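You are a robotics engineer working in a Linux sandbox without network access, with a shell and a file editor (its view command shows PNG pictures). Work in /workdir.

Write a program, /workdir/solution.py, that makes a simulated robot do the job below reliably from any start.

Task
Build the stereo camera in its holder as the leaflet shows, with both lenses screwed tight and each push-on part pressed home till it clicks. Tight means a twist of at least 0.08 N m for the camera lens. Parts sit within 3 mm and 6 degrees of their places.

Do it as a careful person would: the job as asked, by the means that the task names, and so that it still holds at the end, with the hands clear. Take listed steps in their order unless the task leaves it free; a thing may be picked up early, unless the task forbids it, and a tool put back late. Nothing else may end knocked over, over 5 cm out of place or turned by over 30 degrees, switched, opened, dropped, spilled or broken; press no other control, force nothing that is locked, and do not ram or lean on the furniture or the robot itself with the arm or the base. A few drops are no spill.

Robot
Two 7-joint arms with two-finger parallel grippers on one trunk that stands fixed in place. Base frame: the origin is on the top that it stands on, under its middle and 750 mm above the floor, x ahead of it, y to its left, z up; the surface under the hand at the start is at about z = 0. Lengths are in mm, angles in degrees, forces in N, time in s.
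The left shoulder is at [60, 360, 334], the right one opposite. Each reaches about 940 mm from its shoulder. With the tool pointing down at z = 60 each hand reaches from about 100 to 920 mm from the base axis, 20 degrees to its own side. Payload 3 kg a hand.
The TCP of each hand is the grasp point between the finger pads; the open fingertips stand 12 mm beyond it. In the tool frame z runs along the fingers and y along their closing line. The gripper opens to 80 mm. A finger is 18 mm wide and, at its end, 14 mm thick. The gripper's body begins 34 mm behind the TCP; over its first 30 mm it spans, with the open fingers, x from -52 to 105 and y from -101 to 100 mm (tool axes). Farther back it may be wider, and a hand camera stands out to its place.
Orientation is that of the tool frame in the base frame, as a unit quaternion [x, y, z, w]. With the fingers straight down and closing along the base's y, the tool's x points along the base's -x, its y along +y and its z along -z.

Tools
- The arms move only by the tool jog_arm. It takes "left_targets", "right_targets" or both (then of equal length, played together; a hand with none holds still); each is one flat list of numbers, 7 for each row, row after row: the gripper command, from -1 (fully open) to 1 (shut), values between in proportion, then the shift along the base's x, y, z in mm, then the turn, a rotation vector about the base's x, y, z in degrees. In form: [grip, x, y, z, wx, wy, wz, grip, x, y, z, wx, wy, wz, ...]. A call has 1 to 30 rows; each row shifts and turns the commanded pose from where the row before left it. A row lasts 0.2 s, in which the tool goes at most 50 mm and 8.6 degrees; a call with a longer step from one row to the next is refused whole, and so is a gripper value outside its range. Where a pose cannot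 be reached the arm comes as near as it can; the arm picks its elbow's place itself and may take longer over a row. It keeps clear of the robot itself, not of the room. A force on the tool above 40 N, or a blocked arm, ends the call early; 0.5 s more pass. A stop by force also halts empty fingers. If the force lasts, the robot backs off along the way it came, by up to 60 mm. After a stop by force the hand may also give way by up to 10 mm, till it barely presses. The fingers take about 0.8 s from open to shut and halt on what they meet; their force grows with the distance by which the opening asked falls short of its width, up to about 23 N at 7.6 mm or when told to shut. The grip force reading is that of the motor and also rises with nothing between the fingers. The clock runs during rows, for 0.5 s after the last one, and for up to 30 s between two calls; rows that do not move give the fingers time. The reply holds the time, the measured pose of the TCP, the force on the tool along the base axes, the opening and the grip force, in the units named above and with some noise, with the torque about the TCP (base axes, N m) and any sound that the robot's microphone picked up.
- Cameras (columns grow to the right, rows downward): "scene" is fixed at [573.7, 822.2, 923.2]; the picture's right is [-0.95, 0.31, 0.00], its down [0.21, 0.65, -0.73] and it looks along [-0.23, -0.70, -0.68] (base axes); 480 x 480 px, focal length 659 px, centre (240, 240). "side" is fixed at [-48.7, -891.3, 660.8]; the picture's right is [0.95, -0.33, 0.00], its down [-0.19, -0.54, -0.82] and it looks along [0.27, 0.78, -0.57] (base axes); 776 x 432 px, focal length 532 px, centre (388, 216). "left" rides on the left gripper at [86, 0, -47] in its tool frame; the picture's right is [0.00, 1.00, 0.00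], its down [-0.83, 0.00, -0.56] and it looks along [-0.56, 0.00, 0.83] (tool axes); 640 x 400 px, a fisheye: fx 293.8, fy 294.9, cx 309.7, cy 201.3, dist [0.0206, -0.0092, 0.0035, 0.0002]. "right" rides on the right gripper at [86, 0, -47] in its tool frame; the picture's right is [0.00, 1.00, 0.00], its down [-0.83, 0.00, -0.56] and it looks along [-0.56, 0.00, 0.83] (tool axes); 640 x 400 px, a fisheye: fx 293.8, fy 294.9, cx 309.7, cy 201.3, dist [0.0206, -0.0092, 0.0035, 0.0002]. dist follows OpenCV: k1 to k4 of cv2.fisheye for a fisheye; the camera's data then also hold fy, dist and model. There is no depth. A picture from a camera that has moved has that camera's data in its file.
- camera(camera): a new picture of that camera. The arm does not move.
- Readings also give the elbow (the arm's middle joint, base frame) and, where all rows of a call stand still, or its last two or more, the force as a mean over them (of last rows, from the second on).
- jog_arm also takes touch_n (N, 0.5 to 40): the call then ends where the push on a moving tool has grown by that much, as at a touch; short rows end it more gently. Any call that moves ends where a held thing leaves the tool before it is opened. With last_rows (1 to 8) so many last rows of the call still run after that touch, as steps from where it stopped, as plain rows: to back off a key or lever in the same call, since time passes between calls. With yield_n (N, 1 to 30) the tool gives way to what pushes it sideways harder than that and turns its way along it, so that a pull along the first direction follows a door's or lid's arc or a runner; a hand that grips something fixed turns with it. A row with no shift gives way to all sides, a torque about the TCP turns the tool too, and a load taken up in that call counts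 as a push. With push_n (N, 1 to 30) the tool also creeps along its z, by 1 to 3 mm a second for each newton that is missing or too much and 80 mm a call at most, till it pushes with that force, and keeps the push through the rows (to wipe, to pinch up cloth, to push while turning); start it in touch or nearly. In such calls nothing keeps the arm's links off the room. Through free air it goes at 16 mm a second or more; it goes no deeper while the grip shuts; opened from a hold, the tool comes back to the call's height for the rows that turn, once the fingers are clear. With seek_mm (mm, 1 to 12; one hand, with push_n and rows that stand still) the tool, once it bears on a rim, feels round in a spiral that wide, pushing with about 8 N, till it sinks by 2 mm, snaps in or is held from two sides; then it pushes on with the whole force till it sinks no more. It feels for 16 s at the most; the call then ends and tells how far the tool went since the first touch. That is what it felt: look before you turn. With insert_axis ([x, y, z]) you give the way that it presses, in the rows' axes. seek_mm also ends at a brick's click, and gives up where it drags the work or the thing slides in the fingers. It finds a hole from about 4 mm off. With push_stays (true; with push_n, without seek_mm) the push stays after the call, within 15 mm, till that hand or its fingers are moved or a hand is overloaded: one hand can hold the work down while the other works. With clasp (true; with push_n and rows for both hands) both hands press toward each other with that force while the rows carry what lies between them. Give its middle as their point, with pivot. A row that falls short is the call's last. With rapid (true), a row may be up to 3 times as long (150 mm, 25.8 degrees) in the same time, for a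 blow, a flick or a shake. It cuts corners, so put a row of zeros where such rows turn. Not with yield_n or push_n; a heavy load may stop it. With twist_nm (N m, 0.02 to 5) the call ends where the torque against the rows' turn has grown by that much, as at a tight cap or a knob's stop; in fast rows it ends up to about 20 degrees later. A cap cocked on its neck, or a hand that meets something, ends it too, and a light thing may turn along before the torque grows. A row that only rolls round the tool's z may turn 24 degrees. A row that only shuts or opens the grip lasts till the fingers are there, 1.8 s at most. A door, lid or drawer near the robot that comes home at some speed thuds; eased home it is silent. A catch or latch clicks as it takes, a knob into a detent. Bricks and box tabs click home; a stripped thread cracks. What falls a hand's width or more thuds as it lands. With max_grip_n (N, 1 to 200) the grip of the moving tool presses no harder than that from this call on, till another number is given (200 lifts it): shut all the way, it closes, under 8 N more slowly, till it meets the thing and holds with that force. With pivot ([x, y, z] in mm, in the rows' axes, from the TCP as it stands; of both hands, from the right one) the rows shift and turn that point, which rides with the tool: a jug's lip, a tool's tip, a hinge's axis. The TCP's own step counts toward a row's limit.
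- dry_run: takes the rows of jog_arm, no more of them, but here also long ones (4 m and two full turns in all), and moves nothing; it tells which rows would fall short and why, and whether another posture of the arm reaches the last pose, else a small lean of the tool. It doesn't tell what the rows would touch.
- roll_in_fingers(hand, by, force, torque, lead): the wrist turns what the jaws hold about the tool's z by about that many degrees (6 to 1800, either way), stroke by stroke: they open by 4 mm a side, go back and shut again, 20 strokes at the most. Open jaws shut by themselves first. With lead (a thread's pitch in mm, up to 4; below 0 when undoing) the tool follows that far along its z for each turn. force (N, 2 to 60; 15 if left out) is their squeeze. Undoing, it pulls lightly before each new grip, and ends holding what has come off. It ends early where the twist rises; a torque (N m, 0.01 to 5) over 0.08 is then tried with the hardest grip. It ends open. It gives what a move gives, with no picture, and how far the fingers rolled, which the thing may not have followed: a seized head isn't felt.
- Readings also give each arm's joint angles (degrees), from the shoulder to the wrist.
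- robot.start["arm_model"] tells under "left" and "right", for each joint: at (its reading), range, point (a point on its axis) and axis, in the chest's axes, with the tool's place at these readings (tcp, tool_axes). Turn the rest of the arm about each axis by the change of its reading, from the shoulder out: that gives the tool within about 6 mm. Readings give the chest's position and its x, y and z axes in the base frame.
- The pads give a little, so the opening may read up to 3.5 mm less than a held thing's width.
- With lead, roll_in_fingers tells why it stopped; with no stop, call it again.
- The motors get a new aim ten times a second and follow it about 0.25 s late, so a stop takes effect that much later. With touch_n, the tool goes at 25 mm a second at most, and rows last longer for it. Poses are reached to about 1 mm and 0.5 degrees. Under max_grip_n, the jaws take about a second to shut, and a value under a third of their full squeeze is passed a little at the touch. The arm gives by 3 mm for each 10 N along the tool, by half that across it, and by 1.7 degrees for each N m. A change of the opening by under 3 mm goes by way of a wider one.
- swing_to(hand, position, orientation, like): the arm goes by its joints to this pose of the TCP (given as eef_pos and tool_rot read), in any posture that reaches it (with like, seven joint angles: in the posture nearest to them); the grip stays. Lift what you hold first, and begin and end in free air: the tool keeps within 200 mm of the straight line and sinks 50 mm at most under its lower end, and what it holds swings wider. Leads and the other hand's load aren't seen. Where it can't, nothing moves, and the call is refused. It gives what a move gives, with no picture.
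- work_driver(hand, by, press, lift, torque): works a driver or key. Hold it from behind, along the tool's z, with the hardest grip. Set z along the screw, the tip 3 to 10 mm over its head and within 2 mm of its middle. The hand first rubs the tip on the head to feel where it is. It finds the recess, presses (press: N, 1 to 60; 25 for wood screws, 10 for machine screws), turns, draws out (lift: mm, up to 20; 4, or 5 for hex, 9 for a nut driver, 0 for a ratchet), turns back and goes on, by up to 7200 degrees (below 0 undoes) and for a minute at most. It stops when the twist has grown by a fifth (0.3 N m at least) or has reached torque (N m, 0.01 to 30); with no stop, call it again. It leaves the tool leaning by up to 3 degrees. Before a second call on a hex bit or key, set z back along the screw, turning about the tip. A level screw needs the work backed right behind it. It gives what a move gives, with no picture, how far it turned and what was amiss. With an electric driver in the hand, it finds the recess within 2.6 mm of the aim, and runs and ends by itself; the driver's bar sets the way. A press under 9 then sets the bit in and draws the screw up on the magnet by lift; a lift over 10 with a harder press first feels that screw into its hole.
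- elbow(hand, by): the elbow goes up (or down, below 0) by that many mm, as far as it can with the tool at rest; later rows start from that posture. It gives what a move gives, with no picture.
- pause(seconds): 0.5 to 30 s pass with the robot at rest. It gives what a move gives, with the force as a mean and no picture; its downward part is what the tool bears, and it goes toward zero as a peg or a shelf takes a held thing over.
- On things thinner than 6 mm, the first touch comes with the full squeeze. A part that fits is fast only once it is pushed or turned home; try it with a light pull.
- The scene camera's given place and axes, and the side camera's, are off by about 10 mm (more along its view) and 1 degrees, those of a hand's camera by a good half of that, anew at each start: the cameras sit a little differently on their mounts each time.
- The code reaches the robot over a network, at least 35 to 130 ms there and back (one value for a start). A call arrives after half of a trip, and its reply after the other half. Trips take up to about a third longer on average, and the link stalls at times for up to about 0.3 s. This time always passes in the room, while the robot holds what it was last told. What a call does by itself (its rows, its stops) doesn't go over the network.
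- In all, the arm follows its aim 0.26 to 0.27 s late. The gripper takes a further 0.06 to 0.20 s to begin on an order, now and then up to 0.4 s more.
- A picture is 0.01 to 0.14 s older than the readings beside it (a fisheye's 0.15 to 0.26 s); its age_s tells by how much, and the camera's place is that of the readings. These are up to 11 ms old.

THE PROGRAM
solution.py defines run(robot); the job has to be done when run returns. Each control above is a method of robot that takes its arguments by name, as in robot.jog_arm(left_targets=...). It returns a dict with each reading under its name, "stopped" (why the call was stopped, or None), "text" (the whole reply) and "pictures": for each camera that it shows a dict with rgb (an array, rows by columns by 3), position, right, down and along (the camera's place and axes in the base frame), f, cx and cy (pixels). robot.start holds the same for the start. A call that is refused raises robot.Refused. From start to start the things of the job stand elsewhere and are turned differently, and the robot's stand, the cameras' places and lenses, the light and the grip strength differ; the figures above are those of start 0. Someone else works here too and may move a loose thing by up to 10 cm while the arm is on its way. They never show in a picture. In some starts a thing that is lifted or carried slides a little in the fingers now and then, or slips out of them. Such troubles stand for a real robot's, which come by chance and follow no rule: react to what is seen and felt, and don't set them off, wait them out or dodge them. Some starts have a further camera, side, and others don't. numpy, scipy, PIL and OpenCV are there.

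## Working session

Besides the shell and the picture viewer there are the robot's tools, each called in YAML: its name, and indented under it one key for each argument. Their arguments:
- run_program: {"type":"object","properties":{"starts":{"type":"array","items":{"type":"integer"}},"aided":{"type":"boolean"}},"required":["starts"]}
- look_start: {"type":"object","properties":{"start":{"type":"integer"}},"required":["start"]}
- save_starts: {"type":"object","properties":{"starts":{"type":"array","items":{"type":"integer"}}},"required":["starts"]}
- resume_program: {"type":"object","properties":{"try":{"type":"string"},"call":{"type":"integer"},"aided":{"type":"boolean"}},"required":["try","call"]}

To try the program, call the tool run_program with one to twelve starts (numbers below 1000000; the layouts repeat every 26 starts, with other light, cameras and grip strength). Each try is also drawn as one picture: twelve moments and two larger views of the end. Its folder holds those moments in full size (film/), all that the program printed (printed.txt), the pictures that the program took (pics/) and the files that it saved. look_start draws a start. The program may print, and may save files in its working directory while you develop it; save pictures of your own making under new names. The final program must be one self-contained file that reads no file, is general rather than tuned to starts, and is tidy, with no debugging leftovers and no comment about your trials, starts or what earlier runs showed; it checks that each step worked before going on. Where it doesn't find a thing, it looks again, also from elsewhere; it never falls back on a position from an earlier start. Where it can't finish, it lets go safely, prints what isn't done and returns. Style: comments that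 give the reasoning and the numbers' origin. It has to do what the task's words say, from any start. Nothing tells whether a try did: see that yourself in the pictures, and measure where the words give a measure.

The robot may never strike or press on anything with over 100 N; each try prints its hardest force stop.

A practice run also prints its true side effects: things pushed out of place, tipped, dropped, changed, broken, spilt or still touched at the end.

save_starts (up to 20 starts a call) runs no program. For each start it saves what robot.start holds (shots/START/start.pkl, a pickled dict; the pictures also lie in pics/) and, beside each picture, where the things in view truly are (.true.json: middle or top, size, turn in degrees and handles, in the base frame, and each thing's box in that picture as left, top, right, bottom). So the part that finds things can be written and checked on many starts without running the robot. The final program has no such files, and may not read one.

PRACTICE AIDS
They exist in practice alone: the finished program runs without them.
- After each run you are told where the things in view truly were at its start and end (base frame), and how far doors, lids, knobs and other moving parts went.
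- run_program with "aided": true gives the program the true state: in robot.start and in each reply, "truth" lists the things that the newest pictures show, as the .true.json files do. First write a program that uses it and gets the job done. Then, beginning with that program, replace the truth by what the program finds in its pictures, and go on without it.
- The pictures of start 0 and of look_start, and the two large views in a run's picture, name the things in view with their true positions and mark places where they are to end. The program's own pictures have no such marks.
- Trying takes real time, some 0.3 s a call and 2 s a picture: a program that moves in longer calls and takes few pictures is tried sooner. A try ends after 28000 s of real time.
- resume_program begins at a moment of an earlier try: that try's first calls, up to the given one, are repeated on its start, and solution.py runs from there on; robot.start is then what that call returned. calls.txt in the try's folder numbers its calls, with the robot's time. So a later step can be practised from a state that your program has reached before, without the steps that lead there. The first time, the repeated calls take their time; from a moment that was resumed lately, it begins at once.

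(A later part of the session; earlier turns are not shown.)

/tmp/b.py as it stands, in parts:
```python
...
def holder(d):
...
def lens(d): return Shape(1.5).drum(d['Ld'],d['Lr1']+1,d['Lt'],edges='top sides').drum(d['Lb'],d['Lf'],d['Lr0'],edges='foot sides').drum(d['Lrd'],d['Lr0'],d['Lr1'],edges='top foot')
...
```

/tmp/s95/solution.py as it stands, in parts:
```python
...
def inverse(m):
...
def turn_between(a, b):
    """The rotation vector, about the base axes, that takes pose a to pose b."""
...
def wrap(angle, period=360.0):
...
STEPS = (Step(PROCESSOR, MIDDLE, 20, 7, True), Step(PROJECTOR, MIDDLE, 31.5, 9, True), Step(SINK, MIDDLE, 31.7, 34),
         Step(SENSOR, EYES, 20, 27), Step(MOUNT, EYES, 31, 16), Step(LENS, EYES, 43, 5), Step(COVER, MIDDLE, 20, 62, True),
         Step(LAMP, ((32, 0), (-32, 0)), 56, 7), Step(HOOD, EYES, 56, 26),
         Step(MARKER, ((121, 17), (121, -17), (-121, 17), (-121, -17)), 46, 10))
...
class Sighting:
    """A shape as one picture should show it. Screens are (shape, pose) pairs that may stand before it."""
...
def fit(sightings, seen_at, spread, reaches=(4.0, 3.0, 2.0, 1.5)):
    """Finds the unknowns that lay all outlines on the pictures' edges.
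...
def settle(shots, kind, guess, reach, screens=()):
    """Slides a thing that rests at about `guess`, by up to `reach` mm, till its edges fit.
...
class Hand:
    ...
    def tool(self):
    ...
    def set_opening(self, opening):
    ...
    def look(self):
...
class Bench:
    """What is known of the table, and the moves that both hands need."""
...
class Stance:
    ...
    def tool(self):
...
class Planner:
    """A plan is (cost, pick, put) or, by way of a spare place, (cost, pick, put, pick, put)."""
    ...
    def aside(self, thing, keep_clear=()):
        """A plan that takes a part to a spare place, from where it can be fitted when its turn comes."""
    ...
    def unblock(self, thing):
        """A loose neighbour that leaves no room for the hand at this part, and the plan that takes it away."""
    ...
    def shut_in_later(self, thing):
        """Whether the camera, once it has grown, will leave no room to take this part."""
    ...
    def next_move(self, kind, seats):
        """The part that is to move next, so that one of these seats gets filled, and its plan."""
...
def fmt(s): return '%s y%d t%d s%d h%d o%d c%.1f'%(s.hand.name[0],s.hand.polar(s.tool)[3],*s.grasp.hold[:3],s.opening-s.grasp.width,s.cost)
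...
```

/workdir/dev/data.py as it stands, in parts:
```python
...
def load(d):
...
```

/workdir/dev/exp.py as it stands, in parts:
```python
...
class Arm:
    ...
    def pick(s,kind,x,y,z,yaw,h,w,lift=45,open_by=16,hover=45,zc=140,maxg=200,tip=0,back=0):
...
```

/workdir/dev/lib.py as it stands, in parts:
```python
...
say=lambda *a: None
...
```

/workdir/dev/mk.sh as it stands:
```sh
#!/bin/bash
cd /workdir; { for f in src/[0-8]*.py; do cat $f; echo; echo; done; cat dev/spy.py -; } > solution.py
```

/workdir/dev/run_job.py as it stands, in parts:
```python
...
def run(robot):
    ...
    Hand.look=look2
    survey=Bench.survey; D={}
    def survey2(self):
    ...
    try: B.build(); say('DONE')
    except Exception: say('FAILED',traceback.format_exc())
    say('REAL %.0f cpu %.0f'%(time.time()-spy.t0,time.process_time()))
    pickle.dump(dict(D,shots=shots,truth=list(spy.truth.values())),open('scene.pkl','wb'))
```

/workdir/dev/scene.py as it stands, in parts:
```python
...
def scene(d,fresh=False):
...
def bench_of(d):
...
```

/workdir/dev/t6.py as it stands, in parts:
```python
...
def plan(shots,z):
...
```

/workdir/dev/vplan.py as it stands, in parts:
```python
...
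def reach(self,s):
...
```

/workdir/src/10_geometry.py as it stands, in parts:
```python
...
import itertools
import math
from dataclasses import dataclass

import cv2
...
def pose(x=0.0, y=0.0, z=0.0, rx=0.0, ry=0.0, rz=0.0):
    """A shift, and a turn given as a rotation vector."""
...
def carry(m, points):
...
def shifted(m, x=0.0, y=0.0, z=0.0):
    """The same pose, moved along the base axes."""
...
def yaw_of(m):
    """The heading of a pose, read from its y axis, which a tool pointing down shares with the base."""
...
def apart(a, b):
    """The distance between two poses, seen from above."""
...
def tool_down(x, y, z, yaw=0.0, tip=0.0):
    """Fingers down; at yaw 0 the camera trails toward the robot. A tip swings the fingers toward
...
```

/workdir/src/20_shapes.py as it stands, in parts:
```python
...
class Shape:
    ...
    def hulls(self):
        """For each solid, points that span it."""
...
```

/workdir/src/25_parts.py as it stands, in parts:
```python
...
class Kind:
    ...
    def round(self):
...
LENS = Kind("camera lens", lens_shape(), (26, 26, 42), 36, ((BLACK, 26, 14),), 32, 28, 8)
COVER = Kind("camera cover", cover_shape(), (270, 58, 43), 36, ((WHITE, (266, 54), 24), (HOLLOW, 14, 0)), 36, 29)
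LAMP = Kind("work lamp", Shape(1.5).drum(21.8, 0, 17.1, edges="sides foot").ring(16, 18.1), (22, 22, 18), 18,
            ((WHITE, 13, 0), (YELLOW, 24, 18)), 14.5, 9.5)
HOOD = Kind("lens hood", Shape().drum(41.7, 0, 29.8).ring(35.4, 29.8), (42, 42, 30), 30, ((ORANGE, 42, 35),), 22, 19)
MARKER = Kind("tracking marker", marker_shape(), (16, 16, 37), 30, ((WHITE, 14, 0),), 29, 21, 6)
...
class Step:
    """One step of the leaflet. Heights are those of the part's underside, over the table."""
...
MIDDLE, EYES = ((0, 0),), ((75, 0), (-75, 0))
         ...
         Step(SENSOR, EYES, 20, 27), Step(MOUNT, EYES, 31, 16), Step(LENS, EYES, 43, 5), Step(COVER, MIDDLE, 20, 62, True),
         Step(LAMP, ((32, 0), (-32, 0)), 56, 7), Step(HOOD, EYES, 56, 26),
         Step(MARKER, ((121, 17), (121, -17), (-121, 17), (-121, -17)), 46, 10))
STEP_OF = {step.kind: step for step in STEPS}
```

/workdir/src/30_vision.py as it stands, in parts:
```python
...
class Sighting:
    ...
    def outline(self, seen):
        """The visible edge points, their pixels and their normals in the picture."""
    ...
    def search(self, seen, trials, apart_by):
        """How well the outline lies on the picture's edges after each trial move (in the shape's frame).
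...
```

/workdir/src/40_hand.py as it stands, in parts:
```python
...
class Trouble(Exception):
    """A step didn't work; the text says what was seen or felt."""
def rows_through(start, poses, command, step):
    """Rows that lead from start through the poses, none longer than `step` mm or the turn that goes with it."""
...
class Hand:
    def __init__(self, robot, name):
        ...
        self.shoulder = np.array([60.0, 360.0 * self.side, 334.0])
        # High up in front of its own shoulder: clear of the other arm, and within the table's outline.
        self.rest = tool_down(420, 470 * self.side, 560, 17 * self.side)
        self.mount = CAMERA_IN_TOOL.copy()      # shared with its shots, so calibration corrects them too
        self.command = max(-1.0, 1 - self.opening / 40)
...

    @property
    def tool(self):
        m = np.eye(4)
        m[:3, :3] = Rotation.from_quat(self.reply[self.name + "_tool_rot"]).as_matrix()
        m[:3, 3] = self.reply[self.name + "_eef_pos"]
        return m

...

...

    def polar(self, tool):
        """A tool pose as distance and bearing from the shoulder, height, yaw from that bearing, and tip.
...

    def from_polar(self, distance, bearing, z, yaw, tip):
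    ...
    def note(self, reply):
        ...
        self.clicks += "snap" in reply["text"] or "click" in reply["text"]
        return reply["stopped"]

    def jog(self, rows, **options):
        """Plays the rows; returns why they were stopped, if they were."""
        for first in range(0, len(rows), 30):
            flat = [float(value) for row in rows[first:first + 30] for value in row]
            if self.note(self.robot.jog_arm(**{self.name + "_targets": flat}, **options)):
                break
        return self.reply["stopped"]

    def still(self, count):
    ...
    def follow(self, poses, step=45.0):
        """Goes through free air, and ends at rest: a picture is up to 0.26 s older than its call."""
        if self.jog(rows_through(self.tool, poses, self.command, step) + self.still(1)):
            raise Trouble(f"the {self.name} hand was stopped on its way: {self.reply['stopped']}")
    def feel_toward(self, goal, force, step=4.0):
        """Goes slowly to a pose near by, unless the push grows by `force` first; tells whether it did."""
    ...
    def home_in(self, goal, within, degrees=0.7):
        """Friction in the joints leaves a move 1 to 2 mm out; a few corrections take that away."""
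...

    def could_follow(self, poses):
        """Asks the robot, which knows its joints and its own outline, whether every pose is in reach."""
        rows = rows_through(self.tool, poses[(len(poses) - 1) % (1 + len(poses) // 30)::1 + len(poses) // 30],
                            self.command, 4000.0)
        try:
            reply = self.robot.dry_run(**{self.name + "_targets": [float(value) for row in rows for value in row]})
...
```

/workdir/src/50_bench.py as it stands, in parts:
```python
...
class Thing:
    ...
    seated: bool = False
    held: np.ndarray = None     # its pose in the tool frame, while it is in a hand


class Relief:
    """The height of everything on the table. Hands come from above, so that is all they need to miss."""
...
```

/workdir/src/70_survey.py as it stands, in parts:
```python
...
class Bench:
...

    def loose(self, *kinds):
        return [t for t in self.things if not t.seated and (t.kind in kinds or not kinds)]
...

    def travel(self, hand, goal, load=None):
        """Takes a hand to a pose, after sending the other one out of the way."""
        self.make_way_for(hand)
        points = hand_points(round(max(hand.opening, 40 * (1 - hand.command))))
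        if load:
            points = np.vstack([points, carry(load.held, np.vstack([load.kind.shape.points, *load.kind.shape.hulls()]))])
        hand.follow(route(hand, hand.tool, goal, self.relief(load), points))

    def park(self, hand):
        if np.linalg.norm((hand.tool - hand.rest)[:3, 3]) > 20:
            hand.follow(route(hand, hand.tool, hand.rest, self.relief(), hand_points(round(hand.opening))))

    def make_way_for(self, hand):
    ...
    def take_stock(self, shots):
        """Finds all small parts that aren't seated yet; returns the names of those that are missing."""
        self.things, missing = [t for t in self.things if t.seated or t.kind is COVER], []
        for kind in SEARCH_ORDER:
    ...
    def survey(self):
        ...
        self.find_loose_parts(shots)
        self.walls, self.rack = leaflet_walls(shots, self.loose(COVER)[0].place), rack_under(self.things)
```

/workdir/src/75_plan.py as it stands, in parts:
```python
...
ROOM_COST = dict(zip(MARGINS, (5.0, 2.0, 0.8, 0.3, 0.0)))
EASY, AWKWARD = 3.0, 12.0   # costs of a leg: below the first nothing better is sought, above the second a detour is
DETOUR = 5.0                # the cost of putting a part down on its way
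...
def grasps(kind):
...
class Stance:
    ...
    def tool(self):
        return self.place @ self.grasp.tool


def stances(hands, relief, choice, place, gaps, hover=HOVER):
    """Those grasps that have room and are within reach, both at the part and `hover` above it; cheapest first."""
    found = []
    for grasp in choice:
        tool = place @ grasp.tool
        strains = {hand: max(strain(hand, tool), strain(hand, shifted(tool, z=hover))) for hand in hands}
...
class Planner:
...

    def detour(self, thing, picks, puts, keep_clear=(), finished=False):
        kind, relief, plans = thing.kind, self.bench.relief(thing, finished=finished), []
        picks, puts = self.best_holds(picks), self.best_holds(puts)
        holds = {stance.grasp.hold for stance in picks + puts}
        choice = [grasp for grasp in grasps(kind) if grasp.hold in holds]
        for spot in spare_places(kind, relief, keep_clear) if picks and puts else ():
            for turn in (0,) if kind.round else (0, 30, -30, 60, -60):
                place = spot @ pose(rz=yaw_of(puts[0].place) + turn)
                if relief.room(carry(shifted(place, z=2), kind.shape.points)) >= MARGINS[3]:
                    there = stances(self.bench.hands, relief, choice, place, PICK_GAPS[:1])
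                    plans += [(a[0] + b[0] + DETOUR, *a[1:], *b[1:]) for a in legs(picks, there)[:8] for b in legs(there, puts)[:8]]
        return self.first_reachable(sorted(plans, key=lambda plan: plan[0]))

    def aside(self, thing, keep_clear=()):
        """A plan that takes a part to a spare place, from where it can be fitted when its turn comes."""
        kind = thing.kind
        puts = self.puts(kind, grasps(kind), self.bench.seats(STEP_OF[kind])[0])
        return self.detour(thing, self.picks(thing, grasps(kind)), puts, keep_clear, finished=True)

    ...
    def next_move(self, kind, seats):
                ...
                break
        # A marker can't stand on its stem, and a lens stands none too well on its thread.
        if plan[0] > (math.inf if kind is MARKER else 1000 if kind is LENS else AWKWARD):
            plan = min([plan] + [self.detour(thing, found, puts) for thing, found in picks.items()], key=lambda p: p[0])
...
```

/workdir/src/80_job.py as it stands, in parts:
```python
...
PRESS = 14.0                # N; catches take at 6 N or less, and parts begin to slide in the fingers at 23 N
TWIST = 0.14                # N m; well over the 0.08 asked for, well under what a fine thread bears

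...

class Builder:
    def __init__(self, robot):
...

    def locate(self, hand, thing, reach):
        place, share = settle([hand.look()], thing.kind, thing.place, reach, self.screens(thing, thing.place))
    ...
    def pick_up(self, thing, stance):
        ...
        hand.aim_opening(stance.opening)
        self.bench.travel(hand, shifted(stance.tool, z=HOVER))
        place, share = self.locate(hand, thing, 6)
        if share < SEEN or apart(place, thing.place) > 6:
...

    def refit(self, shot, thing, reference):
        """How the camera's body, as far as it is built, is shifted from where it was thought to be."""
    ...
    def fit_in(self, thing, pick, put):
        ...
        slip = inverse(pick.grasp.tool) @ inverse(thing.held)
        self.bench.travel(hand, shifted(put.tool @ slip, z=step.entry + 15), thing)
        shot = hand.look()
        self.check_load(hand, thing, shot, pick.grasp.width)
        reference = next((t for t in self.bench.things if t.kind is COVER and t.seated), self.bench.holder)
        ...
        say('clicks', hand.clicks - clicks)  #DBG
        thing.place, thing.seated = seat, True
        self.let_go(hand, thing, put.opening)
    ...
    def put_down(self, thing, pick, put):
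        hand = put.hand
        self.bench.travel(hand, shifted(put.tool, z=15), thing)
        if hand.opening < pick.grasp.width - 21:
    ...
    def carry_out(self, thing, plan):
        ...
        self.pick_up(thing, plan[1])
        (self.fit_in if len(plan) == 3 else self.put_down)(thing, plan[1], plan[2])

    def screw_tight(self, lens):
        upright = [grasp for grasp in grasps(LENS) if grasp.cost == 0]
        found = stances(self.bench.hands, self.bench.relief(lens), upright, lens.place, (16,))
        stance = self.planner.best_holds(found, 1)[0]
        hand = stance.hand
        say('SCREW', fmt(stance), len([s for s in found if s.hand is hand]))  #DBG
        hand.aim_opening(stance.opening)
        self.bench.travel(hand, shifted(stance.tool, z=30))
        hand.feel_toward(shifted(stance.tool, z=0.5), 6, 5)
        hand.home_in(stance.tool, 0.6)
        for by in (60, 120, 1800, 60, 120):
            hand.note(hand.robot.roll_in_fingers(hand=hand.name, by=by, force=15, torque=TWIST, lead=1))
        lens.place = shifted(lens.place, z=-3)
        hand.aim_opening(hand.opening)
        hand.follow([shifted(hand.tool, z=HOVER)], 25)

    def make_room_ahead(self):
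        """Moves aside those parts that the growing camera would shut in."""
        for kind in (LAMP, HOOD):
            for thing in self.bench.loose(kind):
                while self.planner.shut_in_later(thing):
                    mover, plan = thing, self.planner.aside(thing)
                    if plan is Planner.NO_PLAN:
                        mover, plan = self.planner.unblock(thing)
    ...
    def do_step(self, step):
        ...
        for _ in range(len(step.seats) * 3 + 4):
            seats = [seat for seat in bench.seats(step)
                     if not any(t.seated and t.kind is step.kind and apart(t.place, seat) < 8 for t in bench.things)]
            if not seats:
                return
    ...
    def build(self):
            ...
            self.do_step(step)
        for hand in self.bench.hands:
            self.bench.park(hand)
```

View /workdir/v/m.png

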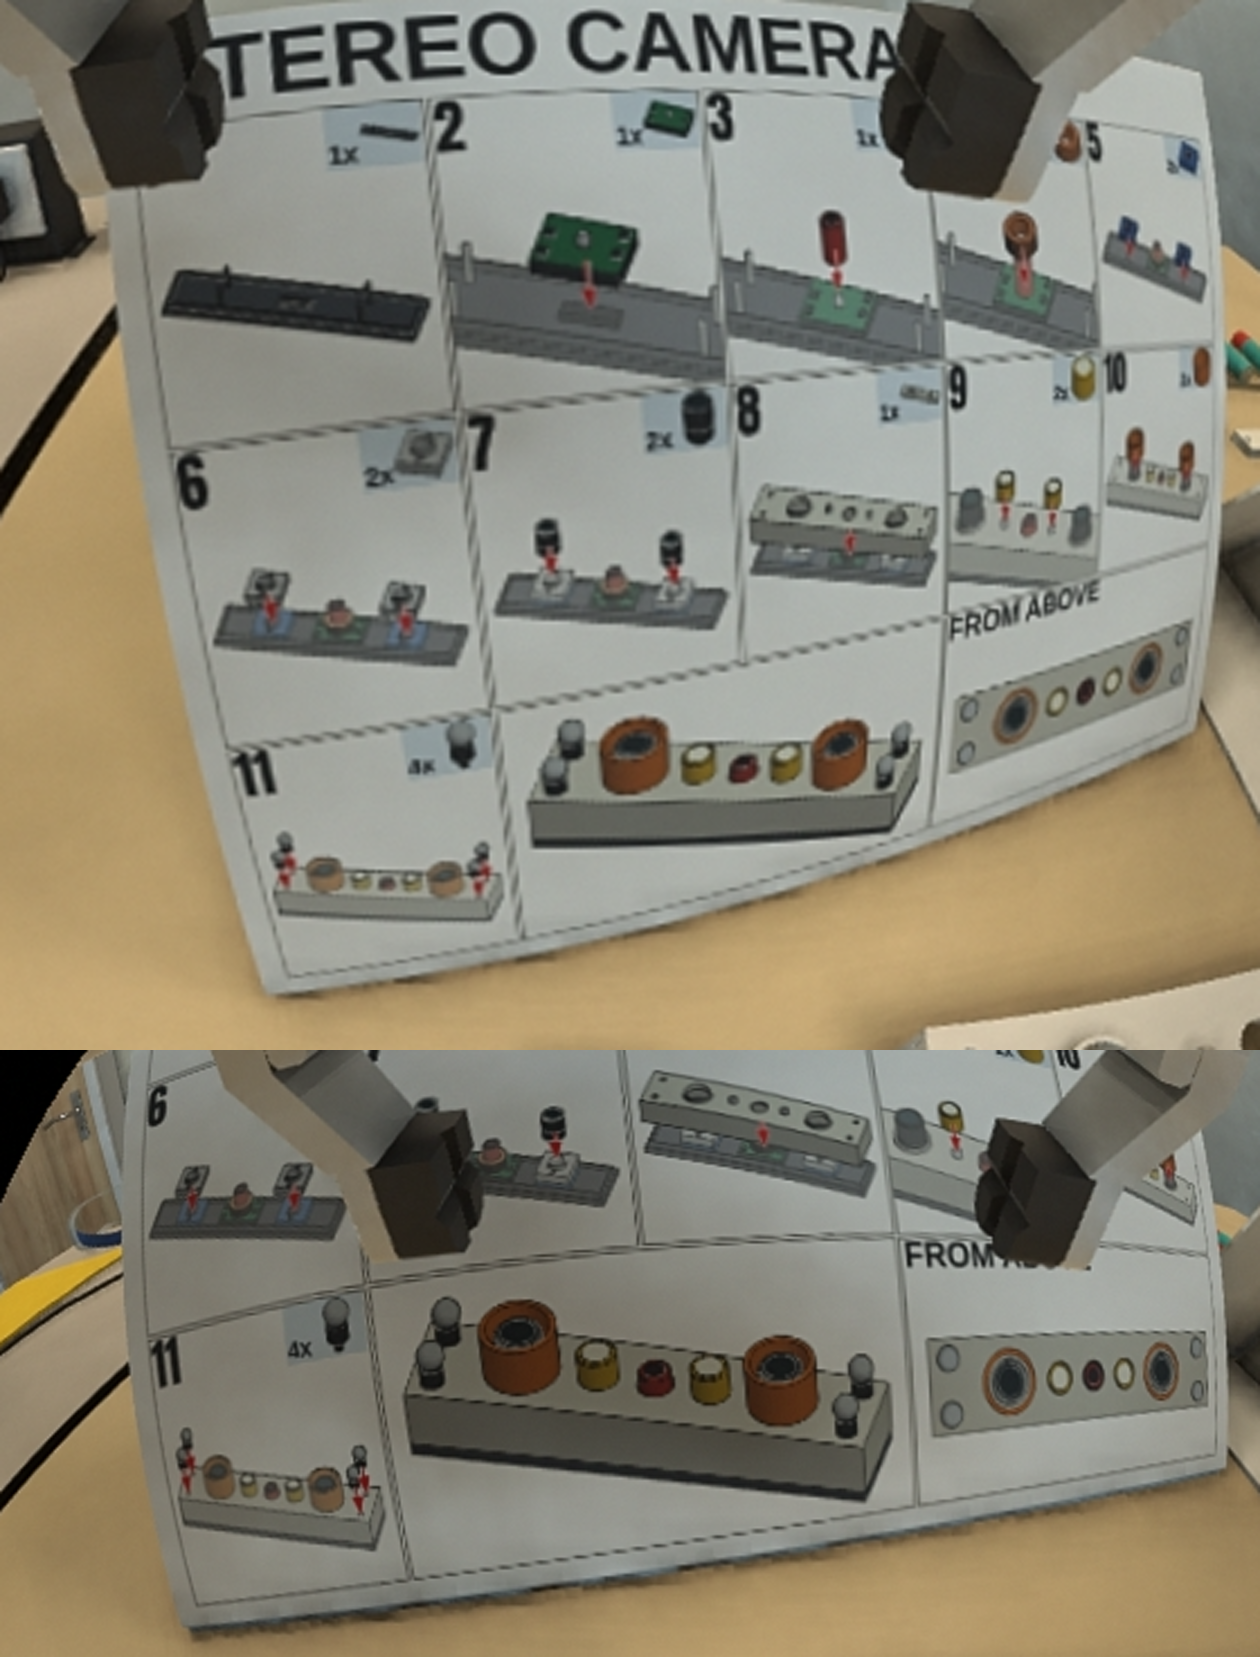

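```bash
cd /workdir; cp -r src dev/src_026; python - <<'EOF'
import re
def sub(f,a,b,n=1):
    s=open(f).read(); assert s.count(a)>=1,(f,a); open(f,'w').write(s.replace(a,b) if n==0 else s.replace(a,b,n))
f='src/25_parts.py'
sub(f,'Step(LAMP, ((32, 0), (-32, 0)), 56, 7), Step(HOOD, EYES, 56, 26),','Step(LAMP, ((32, 0), (-32, 0)), 56, 7, True), Step(HOOD, EYES, 56, 26, True),')
f='src/40_hand.py'
sub(f,'''        # High up in front of its own shoulder: clear of the other arm, and within the table's outline.
        self.rest = tool_down(420, 470 * self.side, 560, 17 * self.side)
''','''        self.rest_bearing = 17.0                # degrees outward from straight ahead
''')
sub(f,'''    def polar(self, tool):''','''    @property
    def rest(self):
        """High over the leaflets and clear of the other arm."""
        return self.from_polar(320, self.side * self.rest_bearing, 600, 0, 0)

    def polar(self, tool):''')
sub(f,'''        return reply["stopped"]

    def jog(self, rows, **options):
        """Plays the rows; returns why they were stopped, if they were."""
        for first in range(0, len(rows), 30):
            flat = [float(value) for row in rows[first:first + 30] for value in row]
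            if self.note(self.robot.jog_arm(**{self.name + "_targets": flat}, **options)):
                break
        return self.reply["stopped"]
''','''        if "out of reach" in reply["text"] and not reply["stopped"]:
            raise Trouble(f"the {self.name} arm doesn't reach where it has to go")
        return reply["stopped"]

    def jog(self, rows, **options):
        """Plays the rows; returns why they were stopped, if they were."""
        for first in range(0, len(rows), 30):
            flat = [float(value) for row in rows[first:first + 30] for value in row]
            if self.note(self.robot.jog_arm(**{self.name + "_targets": flat}, **options)):
                break
        return self.reply["stopped"]

    def straighten(self):
        """Goes by its joints to the rest pose, with the elbow on top. Work near a column winds the arm
        up, and it doesn't unwind by itself."""
        posture = [-self.rest_bearing, -38.0, 0.0, 113.0, 0.0, 105.0, 0.0]     # as the arm's model gives it
        if abs(np.subtract(self.reply[self.name + "_joint angles"], posture)).max() > 20:
            self.note(self.robot.swing_to(hand=self.name, position=self.rest[:3, 3].tolist(), like=posture,
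                                          orientation=Rotation.from_matrix(self.rest[:3, :3]).as_quat().tolist()))
''')
sub(f,'''    def could_follow(self, poses):
        """Asks the robot, which knows its joints and its own outline, whether every pose is in reach."""
        rows = rows_through(self.tool, poses[(len(poses) - 1) % (1 + len(poses) // 30)::1 + len(poses) // 30],
                            self.command, 4000.0)
''','''    def could_follow(self, way, then=()):
        """Asks the robot, which knows its joints and its own outline, whether every pose is in reach."""
        stride = 1 + len(way) // (31 - len(then))       # a dry run has 30 rows at most
        rows = rows_through(self.tool, [*way[::-stride][::-1], *then], self.command, 4000.0)
''')
f='src/70_survey.py'
sub(f,'''    def travel(self, hand, goal, load=None):
        """Takes a hand to a pose, after sending the other one out of the way."""
        self.make_way_for(hand)
        points = hand_points(round(max(hand.opening, 40 * (1 - hand.command))))
        if load:
            points = np.vstack([points, carry(load.held, np.vstack([load.kind.shape.points, *load.kind.shape.hulls()]))])
        hand.follow(route(hand, hand.tool, goal, self.relief(load), points))

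    def park(self, hand):
        if np.linalg.norm((hand.tool - hand.rest)[:3, 3]) > 20:
            hand.follow(route(hand, hand.tool, hand.rest, self.relief(), hand_points(round(hand.opening))))
''','''    def way(self, hand, goal, load=None):
        points = hand_points(round(max(hand.opening, 40 * (1 - hand.command))))
        if load:
            points = np.vstack([points, carry(load.held, np.vstack([load.kind.shape.points, *load.kind.shape.hulls()]))])
        return route(hand, hand.tool, goal, self.relief(load), points)

    def travel(self, hand, goal, load=None, then=()):
        """Takes a hand to a pose, after sending the other one out of the way. Where its present posture
        would leave that pose or those in `then` out of reach, it starts afresh from its rest."""
        self.make_way_for(hand)
        if then and not hand.could_follow(self.way(hand, goal, load), then):
            self.park(hand, load)
        hand.follow(self.way(hand, goal, load))

    def park(self, hand, load=None):
        if np.linalg.norm((hand.tool - hand.rest)[:3, 3]) > 20:
            hand.follow(self.way(hand, hand.rest, load))
        hand.straighten()

    def park_both(self):
        for hand in self.hands:
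            self.park(hand)
''')
sub(f,'''        self.things, missing = [t for t in self.things if t.seated or t.kind is COVER], []''',
      '''        self.things, missing = [t for t in self.things if t.seated or t.kind is COVER or t.place[2, 3] > 30], []''')
sub(f,'''        self.walls, self.rack = leaflet_walls(shots, self.loose(COVER)[0].place), rack_under(self.things)
''','''        self.walls, self.rack = leaflet_walls(shots, self.loose(COVER)[0].place), rack_under(self.things)
        # A shoulder bulges out across its arm's direction. Where the other hand has to work beside it,
        # the arm rests pointing sideways, so that the bulge is out of the way.
        for hand in self.hands:
            if hand.polar(self.holder.place)[0] < 300:
                hand.rest_bearing = 90.0
''')
f='src/75_plan.py'
sub(f,'''        return self.place @ self.grasp.tool

''','''        return self.place @ self.grasp.tool

    @property
    def leeway(self):
        """Down to the stance, 3 mm round it and up again: what the arm must be able to do there."""
        return [shifted(self.tool, *shift) for shift in ((3, 0, 0), (0, 3, 0), (-3, 0, 0), (0, -3, 0), (0, 0, HOVER))]

''')
sub(f,'''            hand = stance.hand
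            self.bench.make_way_for(hand)
            way = route(hand, hand.tool, shifted(stance.tool, z=HOVER), self.bench.relief(), hand_points(stance.opening))
            stance.reachable = hand.could_follow(way + [stance.tool])
''','''            self.bench.park_both()
            stance.reachable = stance.hand.could_follow(self.bench.way(stance.hand, shifted(stance.tool, z=HOVER)), stance.leeway)
''')
sub(f,'''    def detour(self, thing, picks, puts, keep_clear=(), finished=False):
        kind, relief, plans = thing.kind, self.bench.relief(thing, finished=finished), []
        picks, puts = self.best_holds(picks), self.best_holds(puts)
        holds = {stance.grasp.hold for stance in picks + puts}
        choice = [grasp for grasp in grasps(kind) if grasp.hold in holds]
        for spot in spare_places(kind, relief, keep_clear) if picks and puts else ():
            for turn in (0,) if kind.round else (0, 30, -30, 60, -60):
                place = spot @ pose(rz=yaw_of(puts[0].place) + turn)
                if relief.room(carry(shifted(place, z=2), kind.shape.points)) >= MARGINS[3]:
                    there = stances(self.bench.hands, relief, choice, place, PICK_GAPS[:1])
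                    plans += [(a[0] + b[0] + DETOUR, *a[1:], *b[1:]) for a in legs(picks, there)[:8] for b in legs(there, puts)[:8]]
        return self.first_reachable(sorted(plans, key=lambda plan: plan[0]))
''','''    def detour(self, thing, picks, puts, keep_clear=(), finished=False):
        kind, relief, plans = thing.kind, self.bench.relief(thing, finished=finished), []
        picks, puts = self.best_holds(picks), self.best_holds(puts)
        if not picks or not puts:
            return self.NO_PLAN
        holds = {stance.grasp.hold for stance in picks + puts}
        choice = [grasp for grasp in grasps(kind) if grasp.hold in holds]
        if kind is MARKER:      # it can't stand on its stem, but it can wait in another of the cover's holes
            places = [seat for seat in self.bench.empty_seats(STEP_OF[kind]) if apart(seat, puts[0].place) > 1]
        else:
            places = [spot @ pose(rz=yaw_of(puts[0].place) + turn) for spot in spare_places(kind, relief, keep_clear)
                      for turn in ((0,) if kind.round else (0, 30, -30, 60, -60))]
            places = [place for place in places if relief.room(carry(shifted(place, z=2), kind.shape.points)) >= MARGINS[3]]
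        for place in places:
            there = stances(self.bench.hands, relief, choice, place, PICK_GAPS[:1])
            plans += [(a[0] + b[0] + DETOUR, *a[1:], *b[1:]) for a in legs(picks, there)[:8] for b in legs(there, puts)[:8]]
        return self.first_reachable(sorted(plans, key=lambda plan: plan[0]))
''')
sub(f,'''        # A marker can't stand on its stem, and a lens stands none too well on its thread.
        if plan[0] > (math.inf if kind is MARKER else 1000 if kind is LENS else AWKWARD):''','''        if plan[0] > (1000 if kind is LENS else AWKWARD):       # a lens stands none too well on its thread''')
sub(f,'EASY, AWKWARD = 3.0, 12.0 ','EASY, AWKWARD = 3.0, 7.0  ')
open(f,'a').write('''
    def screwing_stance(self, lens):
        """An upright stance at the lens, and the widest stroke (clockwise from it) that the arm can make."""
        upright = [grasp for grasp in grasps(LENS) if grasp.cost == 0]
        found = stances(self.bench.hands, self.bench.relief(lens), upright, lens.place, (16,))
        costs = {(stance.hand, round(stance.hand.polar(stance.tool)[3])): stance.cost for stance in found}
        self.bench.park_both()
        for stroke in (120, 90, 60, 30):
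            options = []
            for stance in found:
                hand, yaw = stance.hand, round(stance.hand.polar(stance.tool)[3])
                options.append((max(costs.get((hand, yaw - turn), math.inf) for turn in range(0, stroke + 1, 15)), stance))
            for cost, stance in sorted(options, key=lambda option: option[0]):
                turned = [stance.tool @ pose(rz=turn) for turn in (0, -8, stroke / 2, stroke + 8, stroke / 2, 0)]
                if cost < math.inf and stance.hand.could_follow(self.bench.way(stance.hand, shifted(stance.tool, z=HOVER)), turned):
                    return stance, stroke
        raise Trouble("no hand can turn the camera lens")
''')
sub('src/70_survey.py','''    def loose(self, *kinds):''','''    def empty_seats(self, step):
        return [seat for seat in self.seats(step)
                if not any(t.kind is step.kind and np.linalg.norm((t.place - seat)[:3, 3]) < 8 for t in self.things)]

    def loose(self, *kinds):''')

f='src/80_job.py'
sub(f,'self.bench.travel(hand, shifted(stance.tool, z=HOVER))\n        place, share = self.locate(hand, thing, 6)','self.bench.travel(hand, shifted(stance.tool, z=HOVER), then=stance.leeway)\n        place, share = self.locate(hand, thing, 6)')
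sub(f,'self.bench.travel(hand, shifted(put.tool @ slip, z=step.entry + 15), thing)','self.bench.travel(hand, shifted(put.tool @ slip, z=step.entry + 15), thing, put.leeway)')
sub(f,'self.bench.travel(hand, shifted(put.tool, z=15), thing)','self.bench.travel(hand, shifted(put.tool, z=15), thing, put.leeway)')
sub(f,'''        (self.fit_in if len(plan) == 3 else self.put_down)(thing, plan[1], plan[2])''','''        (self.fit_in if len(plan) == 3 or thing.kind is MARKER else self.put_down)(thing, plan[1], plan[2])
        thing.seated = len(plan) == 3''')
sub(f,'thing.place, thing.seated = seat, True','thing.place = seat')
s=open(f).read()
a=s.index('    def screw_tight'); b=s.index('    def make_room_ahead')
s=s[:a]+'''    def screw_tight(self, lens):
        stance, stroke = self.planner.screwing_stance(lens)
        hand, turned, stops = stance.hand, 0.0, 0
        say('SCREW', fmt(stance), stroke)  #DBG
        hand.aim_opening(stance.opening)
        self.bench.travel(hand, shifted(stance.tool, z=HOVER))
        if hand.feel_toward(shifted(stance.tool, z=0.5), 6, 5):
            raise Trouble("the fingers met something on their way down to the camera lens")
        while stops < 2 and turned < 1.5 * THREAD:
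            hand.aim_opening(stance.opening)
            hand.follow([stance.tool], 100)
            hand.home_in(stance.tool, 0.8)
            hand.note(hand.robot.roll_in_fingers(hand=hand.name, by=stroke, force=15, torque=TWIST, lead=PITCH))
            turned += float(re.search(r"fingers rolled: (-?[\\d.]+)", hand.reply["text"])[1])
            stops = stops + 1 if "twist" in hand.reply["text"] else 0
        say('SCREWED', turned, stops)  #DBG
        lens.place = shifted(lens.place, z=-PITCH * THREAD / 360)
        hand.aim_opening(stance.opening)
        hand.follow([shifted(hand.tool, z=HOVER)], 25)
        if stops < 2 or turned < 0.8 * THREAD:
            raise Trouble(f"a camera lens isn't tight after {turned:.0f} degrees")

'''+s[b:]
s=s.replace('''TWIST = 0.14 ''','''PITCH, THREAD = 1.0, 1080.0 # the lens goes in by 1 mm a turn, for three turns
TWIST = 0.14 ''')
s=s.replace('''            seats = [seat for seat in bench.seats(step)
                     if not any(t.seated and t.kind is step.kind and apart(t.place, seat) < 8 for t in bench.things)]
''','''            seats = bench.empty_seats(step)
''')
s=s.replace('''        for hand in self.bench.hands:
            self.bench.park(hand)''','''        self.bench.park_both()''')
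open(f,'w').write(s)
sub('src/10_geometry.py','import math\n','import math\nimport re\n')
sub('src/40_hand.py','''        if self.jog(rows_through(self.tool, poses, self.command, step) + self.still(1)):''','''        if self.jog(rows_through(self.tool, poses, self.command, step) + self.still(1)):''')
EOF
grep -n "hand.follow(\[stance.tool\], 100)" src/80_job.py; sed -n 1,20p dev/data.py; cat shots/0/pics/000_left.true.json | head -30
```

```text
152:            hand.follow([stance.tool], 100)
exec(open('/workdir/dev/lib.py').read())
def stated_tool(p):
    u,_,vt=np.linalg.svd(np.array([p["right"],p["down"],p["along"]]).T); m=np.eye(4); m[:3,:3],m[:3,3]=u@vt,p["position"]; return m@inverse(CAMERA_IN_TOOL)
def mkshot(p,w,mount=CAMERA_IN_TOOL):
    sh=Shot(p,stated_tool(p),mount,w); sh.rgb=p['rgb']; sh.table=table_tint(sh); return sh
def load(d):
    log,tr=pickle.load(open(d+'/log.pkl','rb'))
    return [mkshot(l[2],l[3]) for l in log if l[0]=='s'],tr
KINDS=[HOLDER,COVER,PROCESSOR,SENSOR,PROJECTOR,HOOD,SINK,MOUNT,LAMP,LENS,MARKER]
COUNT=dict(zip(KINDS,[1,1,1,2,1,2,1,2,2,2,4]))
def tpose(t):
    return pose(t['centre'][0],t['centre'][1],t['centre'][2]-t['size'][2]/2,rz=t['yaw'])
DIRS=sorted(glob.glob('/workdir/runs/022_*'))+sorted(glob.glob('/workdir/runs/021_*'))
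{"time_s": 0.0, "things": [{"name": "heat sink", "centre": [93.0, 113.0, 7.0], "size": [32.0, 32.0, 14.0], "yaw": -83.0, "tilt": 0, "foot_top_z": [0.0, 14.0]}, {"name": "image sensor", "centre": [318.0, 108.0, 6.0], "size": [38.0, 40.0, 11.0], "yaw": -102.0, "tilt": 0, "foot_top_z": [0.0, 11.0], "box": [406, -131, 472, -88]}, {"name": "lens mount", "centre": [416.0, 123.0, 9.0], "size": [38.0, 40.0, 17.0], "yaw": -89.0, "tilt": 0, "foot_top_z": [0.0, 17.0], "box": [421, -63, 480, -14]}, {"name": "image sensor", "centre": [342.0, 186.0, 6.0], "size": [38.0, 40.0, 11.0], "yaw": -89.0, "tilt": 0, "foot_top_z": [0.0, 11.0], "box": [462, -109, 534, -50]}, {"name": "lens mount", "centre": [434.0, 181.0, 9.0], "size": [38.0, 40.0, 17.0], "yaw": -98.0, "tilt": 0, "foot_top_z": [0.0, 17.0], "box": [462, -40, 522, 15]}, {"name": "tracking marker", "centre": [430.0, -411.0, 25.0], "size": [16.0, 16.0, 37.0], "yaw": -97.0, "tilt": 0, "foot_top_z": [6.0, 43.0], "box": [10, 7, 38, 36]}, {"name": "tracking marker", "centre": [426.0, -447.0, 25.0], "size": [16.0, 16.0, 37.0], "yaw": -97.0, "tilt": 0, "foot_top_z": [6.0, 43.0], "box": [-3, 11, 24, 40]}, {"name": "tracking marker", "centre": [422.0, -483.0, 25.0], "size": [16.0, 16.0, 37.0], "yaw": -97.0, "tilt": 0, "foot_top_z": [6.0, 43.0], "box": [-4, 20, 9, 38]}, {"name": "tracking marker", "centre": [418.0, -519.0, 25.0], "size": [16.0, 16.0, 37.0], "yaw": -97.0, "tilt": 0, "foot_top_z": [6.0, 43.0]}, {"name": "processor module", "centre": [226.0, 110.0, 10.0], "size": [54.0, 40.0, 20.0], "yaw": -108.0, "tilt": 0, "foot_top_z": [0.0, 20.0]}, {"name": "pattern projector", "centre": [142.0, 258.0, 17.0], "size": [18.0, 18.0, 34.0], "yaw": -117.0, "tilt": 0, "foot_top_z": [0.0, 34.0]}, {"name": "camera lens", "centre": [444.0, -297.0, 29.0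], "size": [26.0, 26.0, 42.0], "yaw": -97.0, "tilt": 0, "foot_top_z": [8.0, 50.0], "box": [55, -17, 104, 28]}, {"name": "camera lens", "centre": [437.0, -357.0, 29.0], "size": [26.0, 26.0, 42.0], "yaw": -97.0, "tilt": 0, "foot_top_z": [8.0, 50.0], "box": [23, -11, 71, 38]}, {"name": "camera cover", "centre": [411.0, -52.0, 22.0], "size": [270.0, 58.0, 43.0], "yaw": -95.0, "tilt": 0, "foot_top_z": [0.0, 43.0], "box": [125, -93, 445, 1]}, {"name": "lens hood", "centre": [300.0, -329.0, 15.0], "size": [42.0, 42.0, 30.0], "yaw": -84.0, "tilt": 0, "foot_top_z": [0.0, 30.0], "box": [47, -90, 87, -59]}, {"name": "work lamp", "centre": [327.0, -252.0, 9.0], "size": [22.0, 22.0, 18.0], "yaw": -98.0, "tilt": 0, "foot_top_z": [0.0, 18.0], "box": [93, -111, 141, -71]}]}
```

```bash
cd /workdir; python - <<'EOF'
def sub(f,a,b,n=1):
    s=open(f).read(); assert s.count(a)>=1,(f,a); open(f,'w').write(s.replace(a,b,n))
f='src/80_job.py'
sub(f,'hand.follow([stance.tool], 100)','hand.follow([stance.tool])')
s=open(f).read()
a=s.index('    def locate'); b=s.index('    def refit')
s=s[:a]+'''    def locate(self, shot, thing, reach):
        place, share = settle([shot], thing.kind, thing.place, reach, self.screens(thing, thing.place))
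        say('locate', thing.kind.name, place[:2, 3], 'moved', place[:2, 3] - thing.place[:2, 3], 'yaw %.1f share %.2f' % (yaw_of(place), share))  #DBG
        return place, share

    def pick_up(self, thing, stance):
        hand, kind = stance.hand, thing.kind
        hand.aim_opening(stance.opening)
        self.bench.travel(hand, shifted(stance.tool, z=HOVER), then=stance.leeway)
        place, share = self.locate(hand.look(), thing, 6)
        if share < SEEN or apart(place, thing.place) > 6:
            raise Lost(f"the {kind.name} is no longer where it was")
        thing.place, goal = place, place @ stance.grasp.tool
        if hand.feel_toward(shifted(goal, z=25), 6, 5) or hand.feel_toward(shifted(goal, z=0.5), 6, 5):
            raise Lost(f"the fingers met something on their way down to the {kind.name}")
        hand.home_in(goal, 1.0)
        hand.set_opening(0)
        # The pads give by up to 3.5 mm, and a part taken askew may turn square.
        if not -4.5 - 16 * stance.grasp.askew < hand.opening - stance.grasp.width < 2.0:
            hand.set_opening(stance.opening)
            raise Lost(f"the fingers didn't close on the {kind.name}")
        shot = hand.look()
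        place, share = self.locate(shot, thing, 2)
        held = inverse(hand.tool) @ (place if share > SEEN else thing.place)
        say('held', (held @ stance.grasp.tool)[:3, 3], turn_between(np.eye(4), held @ stance.grasp.tool))  #DBG
        # Across the fingers it is they that set the part, more exactly than a picture tells.
        thing.held = shifted(inverse(stance.grasp.tool), held[0, 3] - inverse(stance.grasp.tool)[0, 3], 0,
                             held[2, 3] - inverse(stance.grasp.tool)[2, 3]) if not stance.grasp.askew else held
        thing.looked, share = fit_in_hand(shot, kind, thing.held)
        say('bias', (thing.looked @ inverse(thing.held))[:3, 3], turn_between(thing.held, thing.looked), 'share %.2f' % share)  #DBG
        thing.width = hand.opening

    def check_load(self, hand, thing, shot):
        """Sees how the part sits in the fingers now: it may have slid."""
        if hand.opening < thing.width - 5:
            thing.held = None
            raise Lost(f"the {thing.kind.name} slipped out of the fingers")
        slides = np.array([pose(x, 0, z, ry=pitch) for x in range(-8, 9) for z in range(-6, 15) for pitch in (-8, 0, 8)])
        sighting = Sighting(shot, thing.kind.shape)
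        best = slides[sighting.search(inverse(shot.mount) @ thing.looked, inverse(thing.looked) @ slides @ thing.looked, 1.0).argmax()]
        fits = [fit_in_hand(shot, thing.kind, guess) for guess in (thing.looked, best @ thing.looked)]
        for looked, share in fits:  #DBG
            say('load', (looked @ inverse(thing.looked))[:3, 3], turn_between(thing.looked, looked), 'share %.2f' % share)  #DBG
        looked, share = fits[fits[1][1] > fits[0][1] + 0.08]
        slide = looked @ inverse(thing.looked)
        if share > SEEN and (np.linalg.norm(slide[:3, 3]) > 1.5 or np.linalg.norm(turn_between(thing.looked, looked)) > 3):
            say('SLID', slide[:3, 3])  #DBG
            thing.held, thing.looked = slide @ thing.held, looked

'''+s[b:]
s=s.replace("self.check_load(hand, thing, shot, pick.grasp.width)","self.check_load(hand, thing, shot)\n        slip = inverse(pick.grasp.tool) @ inverse(thing.held)")
s=s.replace('''class Builder:''','''def fit_in_hand(shot, kind, guess):
    """A held part's pose in the tool frame, and the share of its edges that fit. It can slide in the pads' plane."""
    def slid(u):
        return pose(u[0], u[1], u[2], ry=u[3]) @ guess

    found, share, _ = fit([Sighting(shot, kind.shape)], lambda u: [inverse(shot.mount) @ slid(u)], [2, 0.3, 2, 3])
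    return slid(found), share


class Builder:''')
open(f,'w').write(s)
sub('src/50_bench.py','''while it is in a hand
''','''while it is in a hand
    looked: np.ndarray = None   # that pose as the hand's camera makes it out, which is 1 to 2 mm off along its sight
    width: float = 0.0          # the fingers' opening round it
''')
s=open('dev/run_job.py').read()
s=s.replace("    survey=Bench.survey;","""    check=Builder.check_load
    def check2(self,hand,thing,shot):
        P=shot.tool@thing.held@pose(z=thing.kind.size[2]/2)
        c=[t for t in getattr(spy,'seen',[]) if t['name']==thing.kind.name]
        if c:
            t=min(c,key=lambda t:np.linalg.norm(t['centre']-P[:3,3])); say('truth in hand',shot.tool[:3,:3].T@(t['centre']-P[:3,3]),'tilt',t['tilt'],'yaw %.0f'%wrap(t['yaw']-yaw_of(P),180))
        check(self,hand,thing,shot)
    Builder.check_load=check2
    survey=Bench.survey;""")
s=s.replace("    except Exception: say('FAILED',traceback.format_exc())","""    except Exception:
        say('FAILED',traceback.format_exc())
        for h in b.hands: h.look()""")
open('dev/run_job.py','w').write(s)
EOF
dev/mk.sh < dev/run_job.py; python -m pyflakes solution.py 2>/dev/null | head; cat > dev/vplan.py <<'EOF'
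exec(open('/workdir/dev/scene.py').read())
import time
def reach(self,s):
    pts=carry(s.tool,hand_points(s.opening)); return np.linalg.norm(pts[:,None,:2]-COLUMNS,axis=2).min()>=103
Planner.reachable=reach
for d in sys.argv[1:]:
    b=bench_of(d); P=Planner(b); out=[]; t0=time.time(); nrel=0
    def show(tag,thing,plan): out.append(tag+'%s%s: '%(thing.kind.name.split()[-1],thing.place[:2,3].round())+' > '.join(map(fmt,plan[1:]))+' via %s'%plan[2].place[:2,3].round())
    for st in STEPS:
        if st.kind is LENS:
            for t in b.loose(LAMP,HOOD):
                while P.shut_in_later(t):
                    th,plan=t,P.aside(t)
                    if plan is P.NO_PLAN: th,plan=P.unblock(t)
                    if plan is P.NO_PLAN: out.append('!! shut in %s'%t.place[:2,3].round()); break
                    show('EARLY ',th,plan); th.place=plan[2].place; nrel+=1
        for _ in range(12):
            seats=b.empty_seats(st)
            if not seats: break
            try: thing,plan=P.next_move(st.kind,seats)
            except Trouble as e:
                things=b.loose(st.kind); out.append('!!%s %s'%(e,[t.place[:2,3].round() for t in things])); thing=things[0]; thing.place=seats.pop(); thing.seated=True; continue
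            nrel+=len(plan)>3
            if plan[0]>6 or thing.kind is not st.kind: show('',thing,plan)
            thing.place=plan[2].place; thing.seated=len(plan)==3
    print(d[-7:],b.holder.place[:2,3].round(),'%.0fs'%(time.time()-t0),'relays',nrel); [print('    ',o) for o in out]; sys.stdout.flush()
EOF
python dev/vplan.py runs/025_start91 runs/026_start94 > /tmp/a & python dev/vplan.py runs/025_start79 runs/025_start90 >/tmp/b; wait; cat /tmp/a /tmp/b
```

```text
start91 [ 200. -160.] 29s relays 3
     mount[335.  72.]: l y-66 t15 s0 h16 o16 c5.7 > l y0 t15 s0 h16 o16 c3.3 > l y14 t0 s0 h14 o16 c0.3 > l y-17 t0 s0 h14 o10 c0.9 via [290. 136.]
     cover[ 297. -103.]: l y-26 t0 s40 h36 o16 c3.2 > l y-14 t0 s40 h36 o10 c3.1 via [ 200. -160.]
     lamp[  84. -482.]: r y4 t55 s0 h23 o16 c6.3 > r y9 t55 s0 h23 o10 c5.4 via [ 200. -192.]
     marker[ 341. -582.]: r y-51 t0 s0 h29 o16 c0.3 > r y20 t0 s0 h29 o16 c0.1 > l y-2 t-15 s0 h29 o16 c0.3 > l y-28 t-15 s0 h29 o10 c3.2 via [183. -39.]
     marker[ 348. -548.]: r y-56 t0 s0 h29 o16 c0.4 > r y20 t0 s0 h29 o16 c0.1 > l y-2 t-15 s0 h29 o16 c0.3 > l y-55 t-15 s0 h29 o10 c4.4 via [183. -39.]
start94 [ 250. -110.] 26s relays 1
     lamp[ 145. -237.]: l y-38 t-15 s0 h23 o16 c8.6 > l y-5 t-15 s0 h23 o10 c1.5 via [ 250. -142.]
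     lamp[ 182. -391.]: r y0 t48 s8 h24 o16 c13.2 > r y18 t48 s8 h24 o10 c6.2 via [250. -78.]
     marker[ 425. -450.]: r y-31 t0 s0 h29 o16 c0.5 > r y24 t0 s0 h29 o16 c0.2 > l y3 t0 s0 h29 o16 c0.0 > l y25 t0 s0 h29 o10 c1.0 via [233.  11.]
start79 [250. 190.] 14s relays 3
     sensor[258. 432.]: l y-21 t30 s0 h17 o16 c1.8 > l y8 t30 s0 h17 o16 c1.1 > l y8 t15 s0 h16 o16 c0.3 > l y52 t15 s0 h16 o10 c0.9 via [ 280. -214.]
     module[181. 400.]: l y19 t48 s8 h17 o16 c11.3 > l y-163 t48 s8 h17 o16 c8.4 > r y24 t0 s0 h14 o16 c0.5 > r y-71 t0 s0 h14 o10 c0.8 via [ 340. -158.]
     mount[355. 482.]: l y-105 t-15 s0 h16 o16 c1.0 > l y-24 t-15 s0 h16 o16 c0.4 > r y-13 t15 s0 h16 o16 c0.3 > r y-73 t15 s0 h16 o10 c1.0 via [ 350. -290.]
start90 [250. 190.] 16s relays 4
     projector[188. 473.]: l y3 t40 s0 h24 o16 c2.2 > l y-51 t40 s0 h24 o16 c2.1 > r y-5 t0 s0 h24 o16 c0.0 > r y4 t0 s0 h24 o10 c0.0 via [212. -22.]
     sensor[271. 430.]: l y-26 t30 s0 h17 o16 c1.2 > l y8 t30 s0 h17 o16 c1.1 > l y8 t15 s0 h16 o16 c0.3 > l y52 t15 s0 h16 o10 c0.9 via [ 278. -194.]
     module[176. 406.]: l y-9 t48 s8 h17 o16 c15.9 > l y64 t48 s8 h17 o16 c7.8 > r y71 t0 s0 h14 o16 c0.7 > r y109 t0 s0 h14 o10 c1.0 via [126. -46.]
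     mount[350. 545.]: l y-31 t0 s0 h14 o16 c0.2 > l y14 t0 s0 h14 o16 c0.1 > r y51 t0 s0 h14 o16 c0.6 > r y106 t0 s0 h14 o10 c1.0 via [180. -62.]
     lamp[81. 49.]: r y79 t-30 s-8 h17 o16 c5.0 > r y48 t-30 s-8 h17 o10 c3.6 via [250. 222.]
```

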